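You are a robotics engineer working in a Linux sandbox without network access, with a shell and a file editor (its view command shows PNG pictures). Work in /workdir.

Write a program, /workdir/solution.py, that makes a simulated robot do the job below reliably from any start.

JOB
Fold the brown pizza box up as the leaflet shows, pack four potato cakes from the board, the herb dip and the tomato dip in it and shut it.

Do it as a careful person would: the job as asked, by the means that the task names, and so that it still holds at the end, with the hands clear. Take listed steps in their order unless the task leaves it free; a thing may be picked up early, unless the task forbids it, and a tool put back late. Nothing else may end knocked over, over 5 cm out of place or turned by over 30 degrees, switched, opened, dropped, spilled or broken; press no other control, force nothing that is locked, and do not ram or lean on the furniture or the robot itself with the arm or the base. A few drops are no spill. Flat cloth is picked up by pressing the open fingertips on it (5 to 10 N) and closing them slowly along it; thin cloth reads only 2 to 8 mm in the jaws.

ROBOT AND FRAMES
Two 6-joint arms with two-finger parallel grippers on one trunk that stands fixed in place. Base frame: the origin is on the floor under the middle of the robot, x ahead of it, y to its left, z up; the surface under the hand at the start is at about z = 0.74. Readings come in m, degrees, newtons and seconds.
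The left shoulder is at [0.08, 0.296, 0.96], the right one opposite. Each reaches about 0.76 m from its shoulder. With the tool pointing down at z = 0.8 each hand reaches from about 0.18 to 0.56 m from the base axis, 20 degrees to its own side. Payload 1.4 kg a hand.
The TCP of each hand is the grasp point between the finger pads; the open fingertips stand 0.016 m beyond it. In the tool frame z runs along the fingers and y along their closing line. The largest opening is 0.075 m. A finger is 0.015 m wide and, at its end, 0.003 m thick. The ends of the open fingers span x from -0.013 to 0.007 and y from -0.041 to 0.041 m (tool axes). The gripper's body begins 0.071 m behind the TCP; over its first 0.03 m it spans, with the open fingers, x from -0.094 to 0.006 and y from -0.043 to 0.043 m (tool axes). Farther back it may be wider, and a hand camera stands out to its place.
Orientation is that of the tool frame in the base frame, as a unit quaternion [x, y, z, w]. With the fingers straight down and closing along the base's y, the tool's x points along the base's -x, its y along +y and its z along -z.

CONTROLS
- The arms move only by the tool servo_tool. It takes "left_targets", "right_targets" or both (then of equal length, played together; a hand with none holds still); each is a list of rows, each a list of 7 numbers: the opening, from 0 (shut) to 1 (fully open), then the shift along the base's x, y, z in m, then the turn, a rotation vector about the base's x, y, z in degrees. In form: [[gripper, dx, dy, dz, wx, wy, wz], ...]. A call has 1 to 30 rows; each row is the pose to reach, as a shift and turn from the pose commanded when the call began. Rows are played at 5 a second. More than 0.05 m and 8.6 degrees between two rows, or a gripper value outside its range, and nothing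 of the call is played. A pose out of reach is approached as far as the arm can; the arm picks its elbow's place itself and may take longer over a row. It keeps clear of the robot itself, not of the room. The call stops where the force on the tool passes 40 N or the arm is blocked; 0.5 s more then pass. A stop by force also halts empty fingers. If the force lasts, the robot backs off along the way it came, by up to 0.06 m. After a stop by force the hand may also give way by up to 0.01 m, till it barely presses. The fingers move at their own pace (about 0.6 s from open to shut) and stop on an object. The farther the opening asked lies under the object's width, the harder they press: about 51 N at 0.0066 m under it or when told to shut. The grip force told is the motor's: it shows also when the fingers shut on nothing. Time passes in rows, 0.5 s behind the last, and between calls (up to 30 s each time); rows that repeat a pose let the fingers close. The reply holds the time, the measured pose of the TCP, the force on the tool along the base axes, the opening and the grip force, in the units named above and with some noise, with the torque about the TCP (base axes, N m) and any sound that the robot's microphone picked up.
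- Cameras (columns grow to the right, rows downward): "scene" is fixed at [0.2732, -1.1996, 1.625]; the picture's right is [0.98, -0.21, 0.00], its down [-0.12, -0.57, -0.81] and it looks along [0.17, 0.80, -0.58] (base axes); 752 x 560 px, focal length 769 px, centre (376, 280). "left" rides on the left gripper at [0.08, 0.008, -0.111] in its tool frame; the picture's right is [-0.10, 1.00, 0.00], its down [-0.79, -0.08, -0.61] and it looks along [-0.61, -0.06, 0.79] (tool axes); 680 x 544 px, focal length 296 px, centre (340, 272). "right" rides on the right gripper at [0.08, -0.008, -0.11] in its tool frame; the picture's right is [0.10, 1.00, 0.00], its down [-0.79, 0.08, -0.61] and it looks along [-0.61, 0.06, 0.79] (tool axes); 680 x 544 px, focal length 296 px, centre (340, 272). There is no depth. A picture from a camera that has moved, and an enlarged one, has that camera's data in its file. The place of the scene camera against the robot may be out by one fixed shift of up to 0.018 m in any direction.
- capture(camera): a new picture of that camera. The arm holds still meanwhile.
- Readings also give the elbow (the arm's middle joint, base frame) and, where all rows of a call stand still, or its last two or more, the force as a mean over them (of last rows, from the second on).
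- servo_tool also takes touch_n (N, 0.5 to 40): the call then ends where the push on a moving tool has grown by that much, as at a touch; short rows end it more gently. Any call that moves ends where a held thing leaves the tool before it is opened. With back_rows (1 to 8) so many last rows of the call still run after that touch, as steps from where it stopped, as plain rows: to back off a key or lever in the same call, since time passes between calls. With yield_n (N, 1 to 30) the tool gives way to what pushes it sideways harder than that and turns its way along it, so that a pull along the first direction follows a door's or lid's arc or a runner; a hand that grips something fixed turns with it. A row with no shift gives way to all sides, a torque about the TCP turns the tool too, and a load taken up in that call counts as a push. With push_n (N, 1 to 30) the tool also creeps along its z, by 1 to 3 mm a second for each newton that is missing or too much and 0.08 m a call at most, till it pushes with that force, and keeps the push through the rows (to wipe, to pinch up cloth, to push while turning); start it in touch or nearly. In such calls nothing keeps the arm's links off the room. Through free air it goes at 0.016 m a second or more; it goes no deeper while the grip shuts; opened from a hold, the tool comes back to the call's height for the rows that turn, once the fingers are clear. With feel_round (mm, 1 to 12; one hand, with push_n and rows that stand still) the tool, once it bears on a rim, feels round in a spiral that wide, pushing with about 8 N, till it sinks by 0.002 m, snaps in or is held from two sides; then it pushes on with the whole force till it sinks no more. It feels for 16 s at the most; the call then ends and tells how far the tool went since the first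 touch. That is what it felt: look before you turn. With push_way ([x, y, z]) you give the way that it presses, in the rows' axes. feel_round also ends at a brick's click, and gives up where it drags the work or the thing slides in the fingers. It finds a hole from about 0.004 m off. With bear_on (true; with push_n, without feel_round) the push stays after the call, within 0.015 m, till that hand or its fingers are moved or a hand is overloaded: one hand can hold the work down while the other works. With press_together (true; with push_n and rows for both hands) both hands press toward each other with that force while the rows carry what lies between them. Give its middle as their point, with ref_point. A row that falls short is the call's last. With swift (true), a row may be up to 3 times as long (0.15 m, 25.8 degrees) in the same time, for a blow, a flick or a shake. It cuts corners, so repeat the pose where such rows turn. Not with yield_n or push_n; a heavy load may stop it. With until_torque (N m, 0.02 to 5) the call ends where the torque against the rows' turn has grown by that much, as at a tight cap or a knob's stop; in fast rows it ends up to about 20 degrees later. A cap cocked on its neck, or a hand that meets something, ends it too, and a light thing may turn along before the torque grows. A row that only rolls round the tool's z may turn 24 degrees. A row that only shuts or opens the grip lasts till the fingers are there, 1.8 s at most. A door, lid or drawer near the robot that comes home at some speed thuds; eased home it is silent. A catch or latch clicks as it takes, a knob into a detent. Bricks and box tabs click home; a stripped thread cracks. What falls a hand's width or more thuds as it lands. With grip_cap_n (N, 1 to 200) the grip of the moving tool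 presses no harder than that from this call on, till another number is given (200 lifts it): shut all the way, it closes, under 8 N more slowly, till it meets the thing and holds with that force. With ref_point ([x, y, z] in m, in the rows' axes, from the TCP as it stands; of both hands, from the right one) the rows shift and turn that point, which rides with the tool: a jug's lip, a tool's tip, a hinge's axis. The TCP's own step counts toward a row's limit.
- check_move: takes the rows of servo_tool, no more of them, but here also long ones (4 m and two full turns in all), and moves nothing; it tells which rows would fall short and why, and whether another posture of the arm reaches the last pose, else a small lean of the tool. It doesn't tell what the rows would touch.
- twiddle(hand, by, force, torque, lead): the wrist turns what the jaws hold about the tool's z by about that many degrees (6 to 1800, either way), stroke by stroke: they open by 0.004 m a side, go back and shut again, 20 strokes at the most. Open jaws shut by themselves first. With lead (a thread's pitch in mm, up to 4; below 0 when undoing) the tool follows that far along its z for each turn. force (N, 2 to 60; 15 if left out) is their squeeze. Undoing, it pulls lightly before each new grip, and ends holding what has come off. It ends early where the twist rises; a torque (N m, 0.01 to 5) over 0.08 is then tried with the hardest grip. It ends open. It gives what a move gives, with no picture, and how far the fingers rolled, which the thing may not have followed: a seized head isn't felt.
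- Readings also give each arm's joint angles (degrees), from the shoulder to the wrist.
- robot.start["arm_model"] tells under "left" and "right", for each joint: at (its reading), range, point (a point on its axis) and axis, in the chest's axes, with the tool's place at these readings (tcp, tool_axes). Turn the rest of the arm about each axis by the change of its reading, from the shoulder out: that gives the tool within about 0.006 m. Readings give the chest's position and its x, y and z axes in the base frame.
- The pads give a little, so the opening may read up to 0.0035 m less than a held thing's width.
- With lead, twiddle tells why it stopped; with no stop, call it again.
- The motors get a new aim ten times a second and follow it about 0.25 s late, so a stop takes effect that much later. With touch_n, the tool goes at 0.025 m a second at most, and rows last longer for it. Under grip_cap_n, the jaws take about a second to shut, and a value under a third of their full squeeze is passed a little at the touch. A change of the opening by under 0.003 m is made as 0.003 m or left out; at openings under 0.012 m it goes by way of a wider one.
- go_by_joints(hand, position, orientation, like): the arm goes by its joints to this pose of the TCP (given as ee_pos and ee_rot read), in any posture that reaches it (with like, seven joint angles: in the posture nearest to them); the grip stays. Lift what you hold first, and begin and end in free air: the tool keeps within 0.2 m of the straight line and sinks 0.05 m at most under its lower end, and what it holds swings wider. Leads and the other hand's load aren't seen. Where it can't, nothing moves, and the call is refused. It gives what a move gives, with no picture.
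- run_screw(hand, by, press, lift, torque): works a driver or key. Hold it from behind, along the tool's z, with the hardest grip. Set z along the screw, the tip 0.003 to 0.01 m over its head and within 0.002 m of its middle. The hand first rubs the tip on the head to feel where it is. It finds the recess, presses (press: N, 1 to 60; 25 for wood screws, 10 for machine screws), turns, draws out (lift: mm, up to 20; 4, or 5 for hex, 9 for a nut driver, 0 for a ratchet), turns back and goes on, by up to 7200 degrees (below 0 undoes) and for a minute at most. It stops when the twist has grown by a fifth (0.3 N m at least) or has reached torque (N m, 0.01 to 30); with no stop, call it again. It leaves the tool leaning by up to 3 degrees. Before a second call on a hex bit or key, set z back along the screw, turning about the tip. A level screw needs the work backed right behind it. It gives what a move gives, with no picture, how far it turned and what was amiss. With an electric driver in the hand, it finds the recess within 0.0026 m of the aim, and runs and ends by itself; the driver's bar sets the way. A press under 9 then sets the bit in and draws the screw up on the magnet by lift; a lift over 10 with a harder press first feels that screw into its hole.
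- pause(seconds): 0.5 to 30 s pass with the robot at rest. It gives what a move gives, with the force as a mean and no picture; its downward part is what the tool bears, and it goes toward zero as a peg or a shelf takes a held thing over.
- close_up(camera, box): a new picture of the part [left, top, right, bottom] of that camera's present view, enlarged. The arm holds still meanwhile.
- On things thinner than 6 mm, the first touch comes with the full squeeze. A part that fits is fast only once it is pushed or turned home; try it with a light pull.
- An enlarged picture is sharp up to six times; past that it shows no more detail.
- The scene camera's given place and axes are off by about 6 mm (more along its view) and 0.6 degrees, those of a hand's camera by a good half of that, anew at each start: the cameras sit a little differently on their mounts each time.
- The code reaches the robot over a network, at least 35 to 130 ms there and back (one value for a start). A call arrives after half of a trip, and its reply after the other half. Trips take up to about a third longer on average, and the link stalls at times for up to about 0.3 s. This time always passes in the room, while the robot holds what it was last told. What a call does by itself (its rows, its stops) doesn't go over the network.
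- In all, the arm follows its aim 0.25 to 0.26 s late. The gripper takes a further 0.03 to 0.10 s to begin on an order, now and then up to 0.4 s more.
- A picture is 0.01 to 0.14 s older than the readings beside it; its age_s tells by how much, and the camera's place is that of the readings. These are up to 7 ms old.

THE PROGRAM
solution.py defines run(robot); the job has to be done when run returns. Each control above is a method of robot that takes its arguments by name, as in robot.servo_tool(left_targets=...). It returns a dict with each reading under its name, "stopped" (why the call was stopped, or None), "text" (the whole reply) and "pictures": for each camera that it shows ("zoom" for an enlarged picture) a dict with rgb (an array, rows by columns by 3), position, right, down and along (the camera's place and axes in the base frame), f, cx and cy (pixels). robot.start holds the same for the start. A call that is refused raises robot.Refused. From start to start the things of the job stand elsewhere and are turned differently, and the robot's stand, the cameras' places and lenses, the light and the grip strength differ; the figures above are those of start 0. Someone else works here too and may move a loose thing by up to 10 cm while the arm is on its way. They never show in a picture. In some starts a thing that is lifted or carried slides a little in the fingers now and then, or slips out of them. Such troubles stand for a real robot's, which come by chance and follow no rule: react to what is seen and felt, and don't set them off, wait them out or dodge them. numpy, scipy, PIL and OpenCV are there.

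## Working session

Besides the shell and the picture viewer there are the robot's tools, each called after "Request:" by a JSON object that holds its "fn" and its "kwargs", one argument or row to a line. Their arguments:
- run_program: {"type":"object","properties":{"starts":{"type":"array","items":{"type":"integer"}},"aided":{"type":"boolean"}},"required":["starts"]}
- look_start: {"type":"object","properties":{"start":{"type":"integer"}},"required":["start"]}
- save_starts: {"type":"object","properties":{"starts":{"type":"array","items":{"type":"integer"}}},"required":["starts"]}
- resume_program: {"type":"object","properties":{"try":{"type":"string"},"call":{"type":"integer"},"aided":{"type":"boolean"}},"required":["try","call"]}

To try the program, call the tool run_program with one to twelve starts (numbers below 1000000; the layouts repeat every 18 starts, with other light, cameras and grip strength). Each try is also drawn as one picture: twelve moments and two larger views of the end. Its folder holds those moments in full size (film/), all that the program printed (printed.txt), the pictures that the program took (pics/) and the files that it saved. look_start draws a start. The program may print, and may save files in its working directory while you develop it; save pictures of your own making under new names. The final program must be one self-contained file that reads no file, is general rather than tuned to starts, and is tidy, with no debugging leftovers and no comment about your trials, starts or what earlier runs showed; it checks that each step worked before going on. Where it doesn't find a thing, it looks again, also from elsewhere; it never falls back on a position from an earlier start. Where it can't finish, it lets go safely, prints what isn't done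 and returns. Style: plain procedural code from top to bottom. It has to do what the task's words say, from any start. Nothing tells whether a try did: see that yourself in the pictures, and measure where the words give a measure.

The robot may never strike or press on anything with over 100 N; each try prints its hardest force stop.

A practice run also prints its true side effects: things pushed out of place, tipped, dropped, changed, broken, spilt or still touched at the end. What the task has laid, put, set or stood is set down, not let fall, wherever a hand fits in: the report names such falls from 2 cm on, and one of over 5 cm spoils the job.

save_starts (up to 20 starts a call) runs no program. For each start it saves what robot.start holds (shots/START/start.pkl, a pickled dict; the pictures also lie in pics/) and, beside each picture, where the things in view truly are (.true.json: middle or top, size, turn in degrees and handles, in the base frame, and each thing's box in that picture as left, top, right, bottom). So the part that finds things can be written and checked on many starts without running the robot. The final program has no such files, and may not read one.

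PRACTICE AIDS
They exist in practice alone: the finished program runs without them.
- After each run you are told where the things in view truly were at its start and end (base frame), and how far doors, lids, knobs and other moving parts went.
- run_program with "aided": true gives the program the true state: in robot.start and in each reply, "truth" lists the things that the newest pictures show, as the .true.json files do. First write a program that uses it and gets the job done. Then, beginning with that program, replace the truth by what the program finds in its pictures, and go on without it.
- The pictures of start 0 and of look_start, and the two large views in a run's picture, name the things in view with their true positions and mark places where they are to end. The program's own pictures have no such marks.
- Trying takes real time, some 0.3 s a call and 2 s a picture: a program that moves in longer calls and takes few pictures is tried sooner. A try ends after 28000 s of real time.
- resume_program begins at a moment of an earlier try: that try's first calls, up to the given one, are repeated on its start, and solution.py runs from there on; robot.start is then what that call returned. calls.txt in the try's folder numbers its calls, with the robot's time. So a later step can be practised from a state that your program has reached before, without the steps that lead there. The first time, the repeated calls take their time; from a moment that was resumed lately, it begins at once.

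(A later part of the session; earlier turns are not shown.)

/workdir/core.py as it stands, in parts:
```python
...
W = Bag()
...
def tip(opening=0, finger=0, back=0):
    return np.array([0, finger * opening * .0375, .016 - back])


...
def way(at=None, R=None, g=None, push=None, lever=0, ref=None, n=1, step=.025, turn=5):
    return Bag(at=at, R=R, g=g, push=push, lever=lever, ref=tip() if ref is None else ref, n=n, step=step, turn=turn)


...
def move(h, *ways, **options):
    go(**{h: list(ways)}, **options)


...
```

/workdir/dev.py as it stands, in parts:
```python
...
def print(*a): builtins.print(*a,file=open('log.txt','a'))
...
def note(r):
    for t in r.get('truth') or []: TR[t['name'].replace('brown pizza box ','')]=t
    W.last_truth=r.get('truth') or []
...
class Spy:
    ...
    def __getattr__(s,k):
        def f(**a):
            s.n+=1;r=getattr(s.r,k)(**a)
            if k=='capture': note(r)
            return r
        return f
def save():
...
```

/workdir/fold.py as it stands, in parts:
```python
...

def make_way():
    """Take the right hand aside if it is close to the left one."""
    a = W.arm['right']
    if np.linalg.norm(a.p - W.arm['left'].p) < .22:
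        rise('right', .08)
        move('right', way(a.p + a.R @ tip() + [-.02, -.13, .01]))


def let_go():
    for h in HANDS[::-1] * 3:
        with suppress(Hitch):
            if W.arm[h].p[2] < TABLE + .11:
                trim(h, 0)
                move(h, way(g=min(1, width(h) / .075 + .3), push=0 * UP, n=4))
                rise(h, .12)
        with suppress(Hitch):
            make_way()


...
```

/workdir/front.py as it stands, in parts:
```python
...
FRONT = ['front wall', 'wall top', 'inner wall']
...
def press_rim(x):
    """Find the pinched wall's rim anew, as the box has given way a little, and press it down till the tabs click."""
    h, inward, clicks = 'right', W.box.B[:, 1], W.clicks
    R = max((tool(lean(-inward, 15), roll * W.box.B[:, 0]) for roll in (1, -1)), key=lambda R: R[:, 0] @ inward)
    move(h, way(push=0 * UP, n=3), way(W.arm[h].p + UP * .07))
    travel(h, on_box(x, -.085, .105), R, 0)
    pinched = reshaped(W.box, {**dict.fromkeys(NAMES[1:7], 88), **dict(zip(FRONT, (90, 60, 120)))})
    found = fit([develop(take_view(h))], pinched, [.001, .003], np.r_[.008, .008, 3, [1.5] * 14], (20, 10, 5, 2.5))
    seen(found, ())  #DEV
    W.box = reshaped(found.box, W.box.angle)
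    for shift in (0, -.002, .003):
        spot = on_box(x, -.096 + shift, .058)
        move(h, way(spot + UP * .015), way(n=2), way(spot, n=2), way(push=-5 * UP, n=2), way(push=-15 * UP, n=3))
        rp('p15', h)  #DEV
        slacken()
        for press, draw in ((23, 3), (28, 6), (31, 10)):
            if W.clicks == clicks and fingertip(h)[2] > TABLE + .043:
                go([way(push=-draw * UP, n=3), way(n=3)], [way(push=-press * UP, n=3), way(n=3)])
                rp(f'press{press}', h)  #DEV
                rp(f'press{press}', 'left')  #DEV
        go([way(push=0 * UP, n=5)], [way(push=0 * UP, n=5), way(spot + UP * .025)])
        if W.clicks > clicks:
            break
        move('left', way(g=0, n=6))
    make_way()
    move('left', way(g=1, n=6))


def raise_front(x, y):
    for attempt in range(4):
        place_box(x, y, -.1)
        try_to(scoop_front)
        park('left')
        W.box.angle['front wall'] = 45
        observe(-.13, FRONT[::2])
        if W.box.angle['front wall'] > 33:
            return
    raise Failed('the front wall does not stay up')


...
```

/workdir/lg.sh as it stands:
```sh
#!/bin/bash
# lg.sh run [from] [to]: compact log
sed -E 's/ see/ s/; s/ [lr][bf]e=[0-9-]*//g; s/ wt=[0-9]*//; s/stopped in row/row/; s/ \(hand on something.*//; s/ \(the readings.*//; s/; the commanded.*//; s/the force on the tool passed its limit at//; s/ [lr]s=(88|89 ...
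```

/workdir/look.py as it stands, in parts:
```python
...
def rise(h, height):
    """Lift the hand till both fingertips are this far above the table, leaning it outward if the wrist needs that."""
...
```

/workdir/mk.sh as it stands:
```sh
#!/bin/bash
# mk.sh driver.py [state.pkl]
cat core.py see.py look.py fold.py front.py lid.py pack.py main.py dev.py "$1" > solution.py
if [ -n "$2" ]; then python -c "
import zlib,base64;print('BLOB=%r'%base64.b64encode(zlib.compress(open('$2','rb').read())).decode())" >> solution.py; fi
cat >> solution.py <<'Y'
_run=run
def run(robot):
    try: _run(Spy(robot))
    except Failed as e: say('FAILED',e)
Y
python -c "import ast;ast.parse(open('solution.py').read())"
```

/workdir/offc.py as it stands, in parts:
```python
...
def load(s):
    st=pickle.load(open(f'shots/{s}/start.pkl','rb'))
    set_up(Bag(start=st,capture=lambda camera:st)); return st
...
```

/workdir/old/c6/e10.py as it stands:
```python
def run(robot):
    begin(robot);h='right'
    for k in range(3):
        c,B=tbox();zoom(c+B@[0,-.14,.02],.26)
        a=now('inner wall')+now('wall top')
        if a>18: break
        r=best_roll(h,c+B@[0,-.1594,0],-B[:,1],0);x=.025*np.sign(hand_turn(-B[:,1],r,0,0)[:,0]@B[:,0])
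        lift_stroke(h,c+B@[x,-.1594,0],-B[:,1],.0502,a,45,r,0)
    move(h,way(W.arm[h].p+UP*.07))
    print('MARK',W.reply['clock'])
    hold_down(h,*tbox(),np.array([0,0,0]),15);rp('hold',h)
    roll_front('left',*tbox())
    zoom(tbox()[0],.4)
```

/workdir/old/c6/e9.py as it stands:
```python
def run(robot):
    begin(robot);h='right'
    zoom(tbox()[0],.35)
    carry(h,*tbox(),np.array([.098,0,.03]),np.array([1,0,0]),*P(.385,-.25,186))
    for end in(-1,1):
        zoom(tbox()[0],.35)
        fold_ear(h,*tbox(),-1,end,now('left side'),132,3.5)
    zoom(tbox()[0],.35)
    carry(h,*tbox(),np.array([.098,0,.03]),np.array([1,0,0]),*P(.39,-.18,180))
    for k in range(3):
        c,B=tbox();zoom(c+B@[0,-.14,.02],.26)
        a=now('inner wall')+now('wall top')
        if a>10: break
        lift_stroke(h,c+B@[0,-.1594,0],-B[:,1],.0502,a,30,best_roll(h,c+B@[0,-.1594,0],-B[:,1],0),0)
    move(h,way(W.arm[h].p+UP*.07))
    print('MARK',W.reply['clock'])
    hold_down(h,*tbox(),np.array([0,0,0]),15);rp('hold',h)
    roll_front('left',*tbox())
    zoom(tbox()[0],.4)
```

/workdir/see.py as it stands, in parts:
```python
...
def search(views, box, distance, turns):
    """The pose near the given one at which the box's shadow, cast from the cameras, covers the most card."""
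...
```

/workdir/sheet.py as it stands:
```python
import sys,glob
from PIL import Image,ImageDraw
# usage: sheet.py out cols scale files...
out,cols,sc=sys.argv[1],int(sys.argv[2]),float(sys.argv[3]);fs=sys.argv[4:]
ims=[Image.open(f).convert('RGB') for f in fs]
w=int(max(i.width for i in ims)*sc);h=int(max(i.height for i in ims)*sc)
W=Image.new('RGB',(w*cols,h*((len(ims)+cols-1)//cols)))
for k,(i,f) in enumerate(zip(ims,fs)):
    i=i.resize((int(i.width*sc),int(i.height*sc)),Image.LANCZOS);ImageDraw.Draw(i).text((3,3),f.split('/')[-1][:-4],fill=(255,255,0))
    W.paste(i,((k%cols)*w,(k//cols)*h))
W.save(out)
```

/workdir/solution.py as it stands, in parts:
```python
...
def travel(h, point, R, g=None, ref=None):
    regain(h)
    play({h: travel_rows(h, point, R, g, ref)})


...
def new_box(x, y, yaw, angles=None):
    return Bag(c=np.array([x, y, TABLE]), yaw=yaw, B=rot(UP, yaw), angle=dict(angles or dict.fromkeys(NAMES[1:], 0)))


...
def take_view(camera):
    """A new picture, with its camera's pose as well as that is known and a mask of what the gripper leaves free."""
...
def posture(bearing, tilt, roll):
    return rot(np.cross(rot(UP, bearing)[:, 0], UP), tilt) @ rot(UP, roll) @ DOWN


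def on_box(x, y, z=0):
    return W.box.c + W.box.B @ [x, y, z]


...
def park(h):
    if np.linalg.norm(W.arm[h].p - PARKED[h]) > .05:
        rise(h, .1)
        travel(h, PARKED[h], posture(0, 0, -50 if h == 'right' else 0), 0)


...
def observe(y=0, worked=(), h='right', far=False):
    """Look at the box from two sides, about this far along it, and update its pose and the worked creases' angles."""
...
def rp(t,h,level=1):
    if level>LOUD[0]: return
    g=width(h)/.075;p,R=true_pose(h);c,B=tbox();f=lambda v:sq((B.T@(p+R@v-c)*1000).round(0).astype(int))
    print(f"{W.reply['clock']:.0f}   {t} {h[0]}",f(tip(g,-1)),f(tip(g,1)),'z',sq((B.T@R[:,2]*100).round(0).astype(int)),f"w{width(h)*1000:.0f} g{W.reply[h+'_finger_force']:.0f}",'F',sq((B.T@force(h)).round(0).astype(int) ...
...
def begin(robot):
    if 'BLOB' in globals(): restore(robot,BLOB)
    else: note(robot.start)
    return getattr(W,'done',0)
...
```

```bash
cd /workdir && python - <<'P'
import pickle,glob,re
for r in ['101_start8','101_start9','101_start16','097_start1']:
  for f in sorted(glob.glob(f'runs/{r}/vw*.pkl'),key=lambda s:int(re.findall(r'vw(\d+)',s)[0])):
    d=pickle.load(open(f,'rb'))
    a={t['name'][16:]:t['now'] for t in d[5] if 'now' in t}
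    if a.get('wall top',0)>50 and int(re.findall(r'vw(\d+)',f)[0])<800: print(f,{k:round(a[k],1) for k in('front wall','wall top','inner wall') if k in a})
print([t for t in d[5] if 'wall top' in t['name'] or t['name']=='brown pizza box'])
P
cat runs/101_start16/printed.txt | tail -30 | cut -c1-600; grep -n -B3 -A3 click runs/101_start8/log.txt runs/101_start9/log.txt | cut -c1-200
```

```text
runs/101_start8/vw588.pkl {'front wall': 90.5, 'wall top': 58.2, 'inner wall': 121.1}
runs/101_start8/vw612.pkl {'front wall': 89.5, 'wall top': 79.6, 'inner wall': 99.4}
runs/101_start8/vw688.pkl {'wall top': 79.5}
runs/101_start8/vw722.pkl {'wall top': 79.4}
runs/101_start8/vw784.pkl {'wall top': 79.4}
runs/101_start9/vw611.pkl {'front wall': 90.5, 'wall top': 57.9, 'inner wall': 121.4}
runs/101_start9/vw633.pkl {'front wall': 89.5, 'wall top': 79.9, 'inner wall': 99.1}
runs/101_start9/vw647.pkl {'wall top': 79.8}
runs/101_start9/vw747.pkl {'wall top': 79.7}
runs/101_start16/vw638.pkl {'front wall': 90.6, 'wall top': 57.7, 'inner wall': 121.5}
runs/101_start16/vw702.pkl {'front wall': 89.4, 'wall top': 91.6, 'inner wall': 87.6}
runs/101_start16/vw735.pkl {'front wall': 89.8, 'wall top': 84.5, 'inner wall': 96.0}
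runs/101_start16/vw799.pkl {'front wall': 89.4, 'wall top': 92.2, 'inner wall': 87.0}
runs/097_start1/vw634.pkl {'front wall': 89.6, 'wall top': 78.5, 'inner wall': 100.5}
[{'name': 'brown pizza box', 'centre': [0.399, -0.068, 0.741], 'size': [0.193, 0.203, 0.003], 'yaw': -179.0, 'tilt': 0, 'foot_top_z': [0.74, 0.743]}, {'name': 'brown pizza box wall top', 'centre': [0.397, 0.03, 0.793], 'moves': 'turns', 'axis': [1.0, 0.02, 0.0], 'pivot': [0.397, 0.033, 0.792], 'now': 75.8, 'shut_open': [90.0, 0.0]}]
food 79; up 443; in 541; FAILED the front wall does not click home
runs/101_start8/log.txt-35-850 see551 @397,-201,181 d3,1,0.0 191/208 | fw=42 ls=88 rs=83
runs/101_start8/log.txt-36-892 see588 @395,-201,181 d2,0,1.2 77/140 | fw=90 ls=88 rs=88
runs/101_start8/log.txt-37-897   slack l 51,-95,30 51,-104,30 z -39,0,-92 w9 g7 F 0,0,0 b 1,1 fw=90 ls=88 rs=88
runs/101_start8/log.txt:38:901 EXTRA ['heard: click, click']
runs/101_start8/log.txt-39-920 see612 @396,-200,181 d1,2,0.2 311/366 fw=92 | fw=90 ls=89 rs=89
runs/101_start8/log.txt-40-MARK folding the front wall 612 920
runs/101_start8/log.txt-41-944 see626 @434,-94,181 d2,0,-0.4 306/325 | ls=89
--
runs/101_start9/log.txt-35-900 see574 @386,-200,181 d2,1,0.7 169/194 | fw=39 ls=87 rs=84
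runs/101_start9/log.txt-36-943 see611 @385,-199,181 d0,1,0.7 89/163 | fw=90 ls=88 rs=88
runs/101_start9/log.txt-37-948   slack l 54,-93,26 54,-102,26 z -39,0,-92 w10 g2 F 0,-1,3 b -1,2 fw=90 ls=88 rs=88
runs/101_start9/log.txt:38:949 EXTRA ['heard: click, click']
runs/101_start9/log.txt-39-969 see633 @387,-199,181 d2,2,0.4 270/302 fw=92 | fw=90 ls=89 rs=89
runs/101_start9/log.txt-40-MARK folding the front wall 633 969
runs/101_start9/log.txt-41-992 see647 @404,-163,180 d0,-1,0.3 298/324 | ls=89 rs=90
```

```bash
cd /workdir && cat e9.py; python - <<'P'
import re
s=open('dev.py').read()
s=s.replace("""            if k=='capture': note(r)
""","""            if k=='capture': note(r)
            if k!='servo_tool' and 'heard' in r['text']: print('HEARD in',k,s.n,r['text'][r['text'].index('heard'):][:40])
""")
open('dev.py','w').write(s)
s=open('fold.py').read()
old=s[s.index("def make_way():"):s.index("def let_go():")]
new='''def make_way():
    """Take the right hand aside, by whichever way is free, if it is close to the left one."""
    a = W.arm['right']
    for shift in ((.03, -.13, .01), (.04, -.04, .04), (0, -.13, .06), (-.03, -.13, .01), (0, 0, .08), (0, -.13, 0)):
        if np.linalg.norm(a.p - W.arm['left'].p) < .19:
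            with suppress(Hitch):
                rise('right', .08)
                move('right', way(a.p + a.R @ tip() + shift))


'''
s=s.replace(old,new)
s=s.replace("""        with suppress(Hitch):
            make_way()
""","""        make_way()
""")
open('fold.py','w').write(s)
P
./mk.sh e9.py runs/101_start16/st601.pkl
```

```text
HIDE+=['ear','side']
LOUD[0]=1
_rp=rp
def rp(t,h,level=1):
    if not t.startswith('roll'): _rp(t,h)
def run(robot):
    begin(robot)
    try_to(roll_front)
    park('left')
    W.box.angle.update(zip(FRONT,(90,90,90)));observe(-.1,FRONT[:1])
```

Request:
{"fn": "resume_program", "kwargs": {
  "try": "101_start16",
  "call": 601
}}

```text
start 16: the program ran to its end; ended at 978 s after 65 calls; force stops 0; side effects: none; picture: runs/102_start16/film.png
truly, at the start (base frame, m): brown pizza box middle [0.386, -0.291, 0.741], turned 171.0 degrees; potato cake middle [0.356, 0.113, 0.758], turned -140.0 degrees; brown pizza box inside top [0.386, -0.293, 0.743], turned 171.0 degrees; potato cake middle [0.271, 0.13, 0.758], turned 80.0 degrees; potato cake middle [0.344, 0.028, 0.758], turned -70.0 degrees; potato cake middle [0.257, 0.045, 0.758], turned 150.0 degrees; herb dip middle [0.446, 0.098, 0.761], turned -100.0 degrees; tomato dip middle [0.43, 0.013, 0.761], turned -100.0 degrees; brown pizza box front wall middle [0.405, -0.165, 0.741], turned to -0.0 degrees (shut 90.0, open 0.0); brown pizza box wall top middle [0.409, -0.137, 0.741], turned to -0.0 degrees (shut 90.0, open 0.0); brown pizza box right front ear middle [0.284, -0.147, 0.741], turned to -0.0 degrees (shut 90.0, open 0.0); brown pizza box inner wall middle [0.414, -0.109, 0.741], turned to 0.0 degrees (shut 90.0, open 0.0);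 brown pizza box right side middle [0.265, -0.273, 0.741], turned to 0.0 degrees (shut 90.0, open 0.0); brown pizza box left front ear middle [0.526, -0.183, 0.741], turned to -0.0 degrees (shut 90.0, open 0.0); board middle [0.352, 0.072, 0.744], turned -100.0 degrees; brown pizza box left side middle [0.507, -0.309, 0.741], turned to 0.0 degrees (shut 90.0, open 0.0)
truly, at the end (base frame, m): brown pizza box middle [0.386, -0.202, 0.741], turned -178.0 degrees; potato cake middle [0.356, 0.113, 0.758], turned -140.0 degrees; brown pizza box inside top [0.386, -0.203, 0.743], turned -178.0 degrees; potato cake middle [0.271, 0.13, 0.758], turned 80.0 degrees; potato cake middle [0.346, 0.025, 0.758], turned -67.0 degrees; potato cake middle [0.257, 0.045, 0.758], turned 150.0 degrees; herb dip middle [0.446, 0.098, 0.761], turned -100.0 degrees; tomato dip middle [0.431, 0.013, 0.761], turned -100.0 degrees; brown pizza box wall top middle [0.382, -0.103, 0.793], turned to 79.1 degrees (shut 90.0, open 0.0); brown pizza box inner wall middle [0.382, -0.107, 0.769], turned to 100.0 degrees (shut 90.0, open 0.0); brown pizza box front wall middle [0.382, -0.1, 0.767], turned to 89.6 degrees (shut 90.0, open 0.0); brown pizza box right front ear middle [0.315, -0.106, 0.768], turned to 89.6 degrees (shut 90.0, open 0.0); brown pizza box left front ear middle [0.45, -0.101, 0.768], turned to 89.6 degrees (shut 90.0, open 0.0); brown pizza box right side middle [0.289, -0.205, 0.767], turned to 88.8 degrees (shut 90.0, open 0.0); brown pizza box left side middle [0.483, -0.198, 0.767], turned to 88.8 degrees (shut 90.0, open 0.0); board middle [0.352, 0.072, 0.744], turned -100.0 degrees
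truly, parts that move: brown pizza box front wall turns from 90 (shut) to 0 (open) degrees: -0 at the start, -0.9 to 90.6 on the way, 89.6 at the end; brown pizza box wall top turns from 90 (shut) to 0 (open) degrees: -0 at the start, -0 to 80.3 on the way, 79.1 at the end; brown pizza box right front ear turns from 90 (shut) to 0 (open) degrees: -0 at the start, -0.6 to 164 on the way, 89.6 at the end; brown pizza box inner wall turns from 90 (shut) to 0 (open) degrees: 0 at the start, -1.1 to 121.5 on the way, 100 at the end; brown pizza box right side turns from 90 (shut) to 0 (open) degrees: 0 at the start, 0 to 128.9 on the way, 88.8 at the end; brown pizza box left front ear turns from 90 (shut) to 0 (open) degrees: -0 at the start, -29.2 to 159.5 on the way, 89.6 at the end; brown pizza box left side turns from 90 (shut) to 0 (open) degrees: 0 at the start, 0 to 148.5 on the way, 88.8 at the end; brown pizza box right lid wing turns from 90 (shut) to 0 (open) degrees: 0 at the start, 0 to 0.2 on the way, 0.2 at the end
```

```bash
cd /workdir && W=200 ./lg.sh 102; sed -n '636,652p' runs/102_start16/calls.txt | tr '\n' ' '
```

```text
944   pinch l 51,-103,23 51,-111,23 z -37,-2,-93 w8 g33 F -1,2,2 b 4,1 
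950 s641 @388,-209,181 d2,5,-0.7 75/144 | 
954   p15 r -70,-100,54 -70,-100,54 z 1,-25,-97 w0 g46 F 0,1,16 b 3,5 
955   slack l 52,-99,22 52,-109,22 z -37,-1,-93 w9 g4 F -2,3,1 b 3,5 
957   press23 r -67,-98,50 -67,-98,50 z 1,-24,-97 w0 g46 F -1,1,23 b 3,5 
957   press23 l 52,-99,22 52,-109,22 z -37,-1,-93 w9 g5 F -2,3,0 b 3,5 
959 EXTRA ['heard: click, click']
959   press28 r -66,-97,46 -66,-97,46 z 2,-24,-97 w0 g46 F 1,1,27 b 3,5 
959   press28 l 52,-100,21 52,-109,21 z -37,-1,-93 w9 g6 F -2,5,4 b 3,5 
978 s666 @389,-205,181 d3,9,-0.8 247/277 fw=94 | 
636 944.1 s check_move 637 946.1 s servo_tool 638 946.9 s go_by_joints 639 947.0 s check_move 640 950.4 s servo_tool 641 950.5 s capture 642 950.7 s check_move 643 953.5 s servo_tool 644 953.5 s check_move 645 955.4 s servo_tool 646 955.5 s check_move 647 957.3 s servo_tool 648 957.4 s check_move 649 959.2 s servo_tool 650 959.3 s check_move 651 961.2 s servo_tool 652 961.3 s check_move 
```

```bash
cd /workdir && python - <<'P'
import pickle,sys,types
d=pickle.load(open('runs/101_start16/vw638.pkl','rb'));b=d[1]
src=open('front.py').read()
body=src[src.index("    for shift in (0, -.002, .003):"):src.index("def raise_front")].replace('(0, -.002, .003)','(0,)')
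open('e10.py','w').write(f'''HIDE+=['ear','side']
LOUD[0]=1
def run(robot):
    begin(robot)
    W.box=new_box({b.c[0]!r},{b.c[1]!r},{b.yaw!r},W.box.angle)
    h,x,clicks='right',-.07,0
'''.replace('np.float64','')+body+'''    park('left');rp('end','left')
    W.box.angle.update(zip(FRONT,(90,90,90)));observe(-.1,FRONT[:1])
    for y,z in((-.02,.1),(-.05,.1)):
        R=posture(90,25,90)
        with suppress(Hitch):
            travel('right',on_box(0,y,z),R,1);v=take_view('right');cv2.imwrite(f'tab{y}.png',W.robot.close_up(camera='right',box=[170,60,510,332])['pictures']['zoom']['rgb'][...,::-1])
''')
P
./mk.sh e10.py runs/101_start16/st638.pkl; grep -n "new_box(0" solution.py | head -3
```

```text
(no output)
```

Request:
{"fn": "resume_program", "kwargs": {
  "try": "101_start16",
  "call": 638,
  "aided": true
}}

```text
start 16: the program ran to its end; ended at 979 s after 30 calls; force stops 0; side effects: none; picture: runs/103_start16/film.png
truly, at the start (base frame, m): brown pizza box middle [0.386, -0.291, 0.741], turned 171.0 degrees; potato cake middle [0.356, 0.113, 0.758], turned -140.0 degrees; brown pizza box inside top [0.386, -0.293, 0.743], turned 171.0 degrees; potato cake middle [0.271, 0.13, 0.758], turned 80.0 degrees; potato cake middle [0.344, 0.028, 0.758], turned -70.0 degrees; potato cake middle [0.257, 0.045, 0.758], turned 150.0 degrees; herb dip middle [0.446, 0.098, 0.761], turned -100.0 degrees; tomato dip middle [0.43, 0.013, 0.761], turned -100.0 degrees; brown pizza box front wall middle [0.405, -0.165, 0.741], turned to -0.0 degrees (shut 90.0, open 0.0); brown pizza box wall top middle [0.409, -0.137, 0.741], turned to -0.0 degrees (shut 90.0, open 0.0); brown pizza box right front ear middle [0.284, -0.147, 0.741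], turned to -0.0 degrees (shut 90.0, open 0.0); brown pizza box inner wall middle [0.414, -0.109, 0.741], turned to 0.0 degrees (shut 90.0, open 0.0); brown pizza box right side middle [0.265, -0.273, 0.741], turned to 0.0 degrees (shut 90.0, open 0.0); brown pizza box left front ear middle [0.526, -0.183, 0.741], turned to -0.0 degrees (shut 90.0, open 0.0); board middle [0.352, 0.072, 0.744], turned -100.0 degrees; brown pizza box left side middle [0.507, -0.309, 0.741], turned to 0.0 degrees (shut 90.0, open 0.0)
truly, at the end (base frame, m): brown pizza box middle [0.387, -0.207, 0.741], turned -178.0 degrees; potato cake middle [0.356, 0.113, 0.758], turned -140.0 degrees; brown pizza box inside top [0.387, -0.208, 0.743], turned -178.0 degrees; potato cake middle [0.271, 0.13, 0.758], turned 80.0 degrees; potato cake middle [0.346, 0.024, 0.758], turned -67.0 degrees; potato cake middle [0.257, 0.045, 0.758], turned 150.0 degrees; herb dip middle [0.446, 0.098, 0.761], turned -100.0 degrees; tomato dip middle [0.431, 0.013, 0.761], turned -100.0 degrees; brown pizza box wall top middle [0.384, -0.108, 0.793], turned to 78.6 degrees (shut 90.0, open 0.0); brown pizza box inner wall middle [0.384, -0.112, 0.769], turned to 100.4 degrees (shut 90.0, open 0.0); brown pizza box front wall middle [0.383, -0.105, 0.767], turned to 89.6 degrees (shut 90.0, open 0.0); brown pizza box left front ear middle [0.451, -0.106, 0.768], turned to 89.6 degrees (shut 90.0, open 0.0); brown pizza box right front ear middle [0.316, -0.111, 0.768], turned to 89.6 degrees (shut 90.0, open 0.0); brown pizza box left side middle [0.484, -0.203, 0.767], turned to 88.8 degrees (shut 90.0, open 0.0); brown pizza box right side middle [0.29, -0.21, 0.767], turned to 88.8 degrees (shut 90.0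, open 0.0); brown pizza box left back ear middle [0.46, -0.303, 0.768], turned to 88.1 degrees (shut 90.0, open 0.0)
truly, parts that move: brown pizza box front wall turns from 90 (shut) to 0 (open) degrees: -0 at the start, -0 to 90.6 on the way, 89.6 at the end; brown pizza box wall top turns from 90 (shut) to 0 (open) degrees: -0 at the start, -0 to 79.9 on the way, 78.6 at the end; brown pizza box right front ear turns from 90 (shut) to 0 (open) degrees: -0 at the start, -0 to 91.5 on the way, 89.6 at the end; brown pizza box inner wall turns from 90 (shut) to 0 (open) degrees: 0 at the start, 0 to 122.2 on the way, 100.4 at the end; brown pizza box right side turns from 90 (shut) to 0 (open) degrees: 0 at the start, 0 to 88.8 on the way, 88.8 at the end; brown pizza box left front ear turns from 90 (shut) to 0 (open) degrees: -0 at the start, -0 to 90 on the way, 89.6 at the end; brown pizza box left side turns from 90 (shut) to 0 (open) degrees: 0 at the start, 0 to 88.8 on the way, 88.8 at the end; brown pizza box left back ear turns from 90 (shut) to 0 (open) degrees: 88.2 at the start, 88.1 to 88.2 on the way, 88.1 at the end
```

```bash
cd /workdir && W=200 ./lg.sh 103; ls runs/103_start16 | tr '\n' ' '; sed -n '636,652p' runs/103_start16/calls.txt | tr '\n' ' '
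```

```text
951   p15 r -70,-95,54 -70,-95,54 z 1,-25,-97 w0 g46 F -1,1,16 b 3,2 iw=121
953   slack l 52,-93,22 52,-106,22 z -38,1,-92 w13 g2 F 1,1,2 b 2,2 iw=110
954 EXTRA ['heard: click, click']
954   press23 r -67,-95,49 -67,-95,49 z 2,-24,-97 w0 g46 F 0,2,22 b 2,3
954   press23 l 53,-95,20 52,-105,20 z -39,1,-92 w10 g6 F -1,2,2 b 2,3
966   end l 75,-577,202 75,-577,202 z 0,0,-100 w0 g22 F -4,0,2 b 2,3
972 s660 @391,-211,181 d4,4,-0.5 270/298 fw=93 |
calls.txt film film.png log.txt pics printed.txt see660.jpg solution.py st660.pkl tab-0.02.png tab-0.05.png vw660.pkl 636 944.5 s check_move 637 948.0 s servo_tool 638 948.1 s capture 639 948.2 s check_move 640 951.0 s servo_tool 641 951.0 s check_move 642 952.6 s servo_tool 643 952.7 s check_move 644 954.5 s servo_tool 645 954.6 s check_move 646 956.6 s servo_tool 647 956.7 s check_move 648 958.5 s servo_tool 649 958.5 s check_move 650 960.7 s servo_tool 651 960.8 s check_move 652 962.2 s servo_tool 
```

```bash
cd /workdir && grep -n "see471\|see489\|see505\|see524\|EXTRA\|HITCH\|cal \|edge" runs/101_start14/log.txt | cut -c1-250; python - <<'P'
import pickle
for n in (471,489,505,524):
    d=pickle.load(open(f'runs/101_start14/vw{n}.pkl','rb'))
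    print(n,[(t['name'][16:],round(t['now'])) for t in d[5] if 'now' in t and ('ear' in t['name'] or 'side' in t['name'])],[(t['centre'],t['yaw'],t['tilt']) for t in d[5] if t['name']=='brown pizza box'])
P
python sheet.py v/a.png 1 0.7 runs/101_start14/see471.jpg runs/101_start14/see489.jpg runs/101_start14/see524.jpg; sed -n '472,490p' runs/101_start14/calls.txt | tr '\n' ' '
```

```text
2:cal l [ 1.2  0.6  0.1 -4.   0.6  0.2] [-9.  1.  3.] [-0.  -0.5] [ 0.3  0.1 -0.8] 17 1.6
3:cal r [-1.3  0.9  0.2  2.6 -0.7  1.5] [10. -0.  1.] [ 0.4 -0.6] [ 1.1 -0.   0.2] 17 1.6
4:edge 0.276
29:733 see471 @390,-297,181 d2,1,-0.6 258/304 fs=88 | ls=88 rs=81
31:764 see489 @396,-317,195 d2,1,-0.1 166/186 fs=71 ns=81 ffe=-12 | ls=70 rs=81
32:789 see505 @379,-290,181 d1,1,-0.2 239/275 | ls=71 rs=82
33:807 EXTRA ['stopped in row 20 (right hand): the held thing left the tool; the commanded pose is now the measured one']
34:821 see524 @418,-330,172 d-141,-53,-102.3 1/269 | ls=85 rs=81
471 [('right side', 81), ('left side', 88), ('right back ear', 0), ('left back ear', -13), ('right front ear', -1), ('left front ear', -13)] [([0.396, -0.291, 0.742], -178.0, 0)]
489 [('left front ear', -12), ('right front ear', -1), ('left side', 70), ('right side', 81)] [([0.401, -0.311, 0.742], -164.0, 0)]
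505 [('left side', 71), ('right side', 82), ('right back ear', 0), ('left back ear', -12), ('right front ear', -1), ('left front ear', -10)] [([0.385, -0.285, 0.742], -178.0, 0)]
524 [('left front ear', 22), ('right front ear', 0), ('left side', 85), ('right side', 81), ('left back ear', -12)] [([0.566, -0.268, 0.742], -85.0, 0)]
472 733.9 s check_move 473 739.7 s servo_tool 474 739.9 s check_move 475 742.1 s servo_tool 476 742.2 s check_move 477 746.3 s servo_tool 478 746.5 s check_move 479 751.1 s servo_tool 480 751.2 s check_move 481 753.6 s servo_tool 482 753.8 s check_move 483 758.0 s servo_tool 484 758.1 s check_move 485 759.7 s servo_tool 486 759.9 s capture 487 760.0 s check_move 488 764.0 s servo_tool 489 764.1 s capture 490 765.4 s check_move 
```

View /workdir/v/a.png

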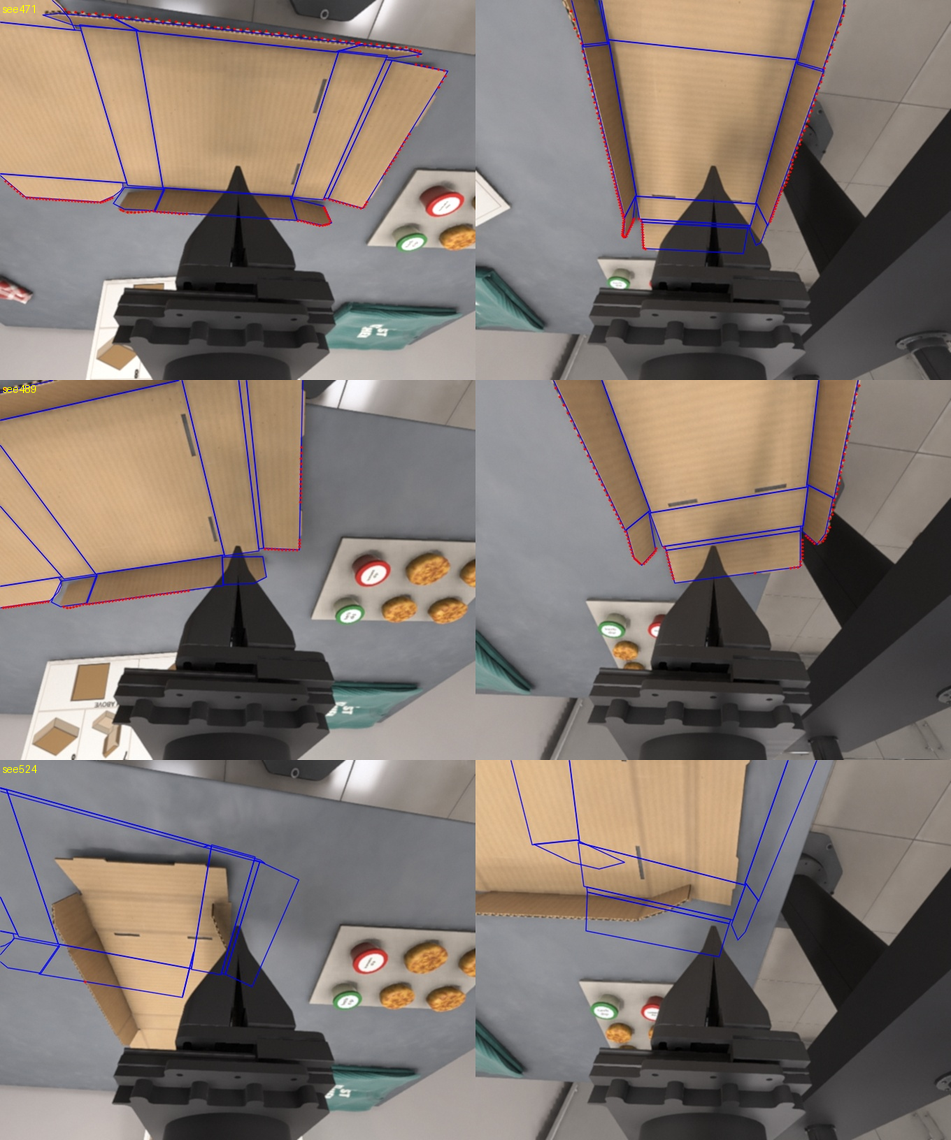

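```bash
cd /workdir && python - <<'P'
import pickle,glob,re
for r in sorted(glob.glob('runs/09[6-9]*')+glob.glob('runs/10[01]*')):
    try: L=open(r+'/log.txt').read()
    except: continue
    m=re.search(r'MARK folding the sides up (\d+)',L)
    if not m: continue
    try: d=pickle.load(open(f'{r}/vw{m[1]}.pkl','rb'))
    except: continue
    print(r[5:],[(''.join(w[0] for w in t['name'][16:].split()),round(t['now'])) for t in d[5] if 'now' in t and ('ear' in t['name'] or 'side' in t['name'])], {k:round(v) for k,v in d[1].angle.items() if 'far' in k and 'ear' in k})
P
```

```text
097_start1 [('rs', 83), ('ls', 88), ('rbe', -2), ('lbe', -13), ('rfe', -2), ('lfe', -13)] {'far front ear': -10, 'far back ear': -1}
097_start14 [('rs', 81), ('ls', 87), ('rbe', 0), ('lbe', -13), ('rfe', -1), ('lfe', -12)] {'far front ear': -12, 'far back ear': -1}
097_start4 [('rs', 82), ('ls', 88), ('rbe', -1), ('lbe', -13), ('rfe', -1), ('lfe', -13)] {'far front ear': -13, 'far back ear': -1}
097_start9 [('rs', 83), ('ls', 87), ('rbe', 0), ('lbe', -13), ('rfe', -1), ('lfe', -12)] {'far front ear': -12, 'far back ear': -1}
101_start10 [('rs', 82), ('ls', 88), ('rbe', 1), ('lbe', -13), ('rfe', 0), ('lfe', -13)] {'far front ear': -13, 'far back ear': -1}
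101_start14 [('rs', 81), ('ls', 88), ('rbe', 0), ('lbe', -13), ('rfe', -1), ('lfe', -13)] {'far front ear': -12, 'far back ear': -1}
101_start16 [('rs', 83), ('ls', 88), ('rbe', 0), ('lbe', -14), ('rfe', 0), ('lfe', -13)] {'far front ear': -12, 'far back ear': 0}
101_start7 [('rs', 81), ('ls', 87), ('rbe', 0), ('lbe', -11), ('rfe', 0), ('lfe', -11)] {'far front ear': -11, 'far back ear': -2}
101_start8 [('rs', 82), ('ls', 88), ('rbe', 0), ('lbe', -14), ('rfe', -1), ('lfe', -14)] {'far front ear': -5, 'far back ear': 0}
101_start9 [('rs', 83), ('ls', 87), ('rbe', 0), ('lbe', -13), ('rfe', -1), ('lfe', -12)] {'far front ear': -12, 'far back ear': -1}
```

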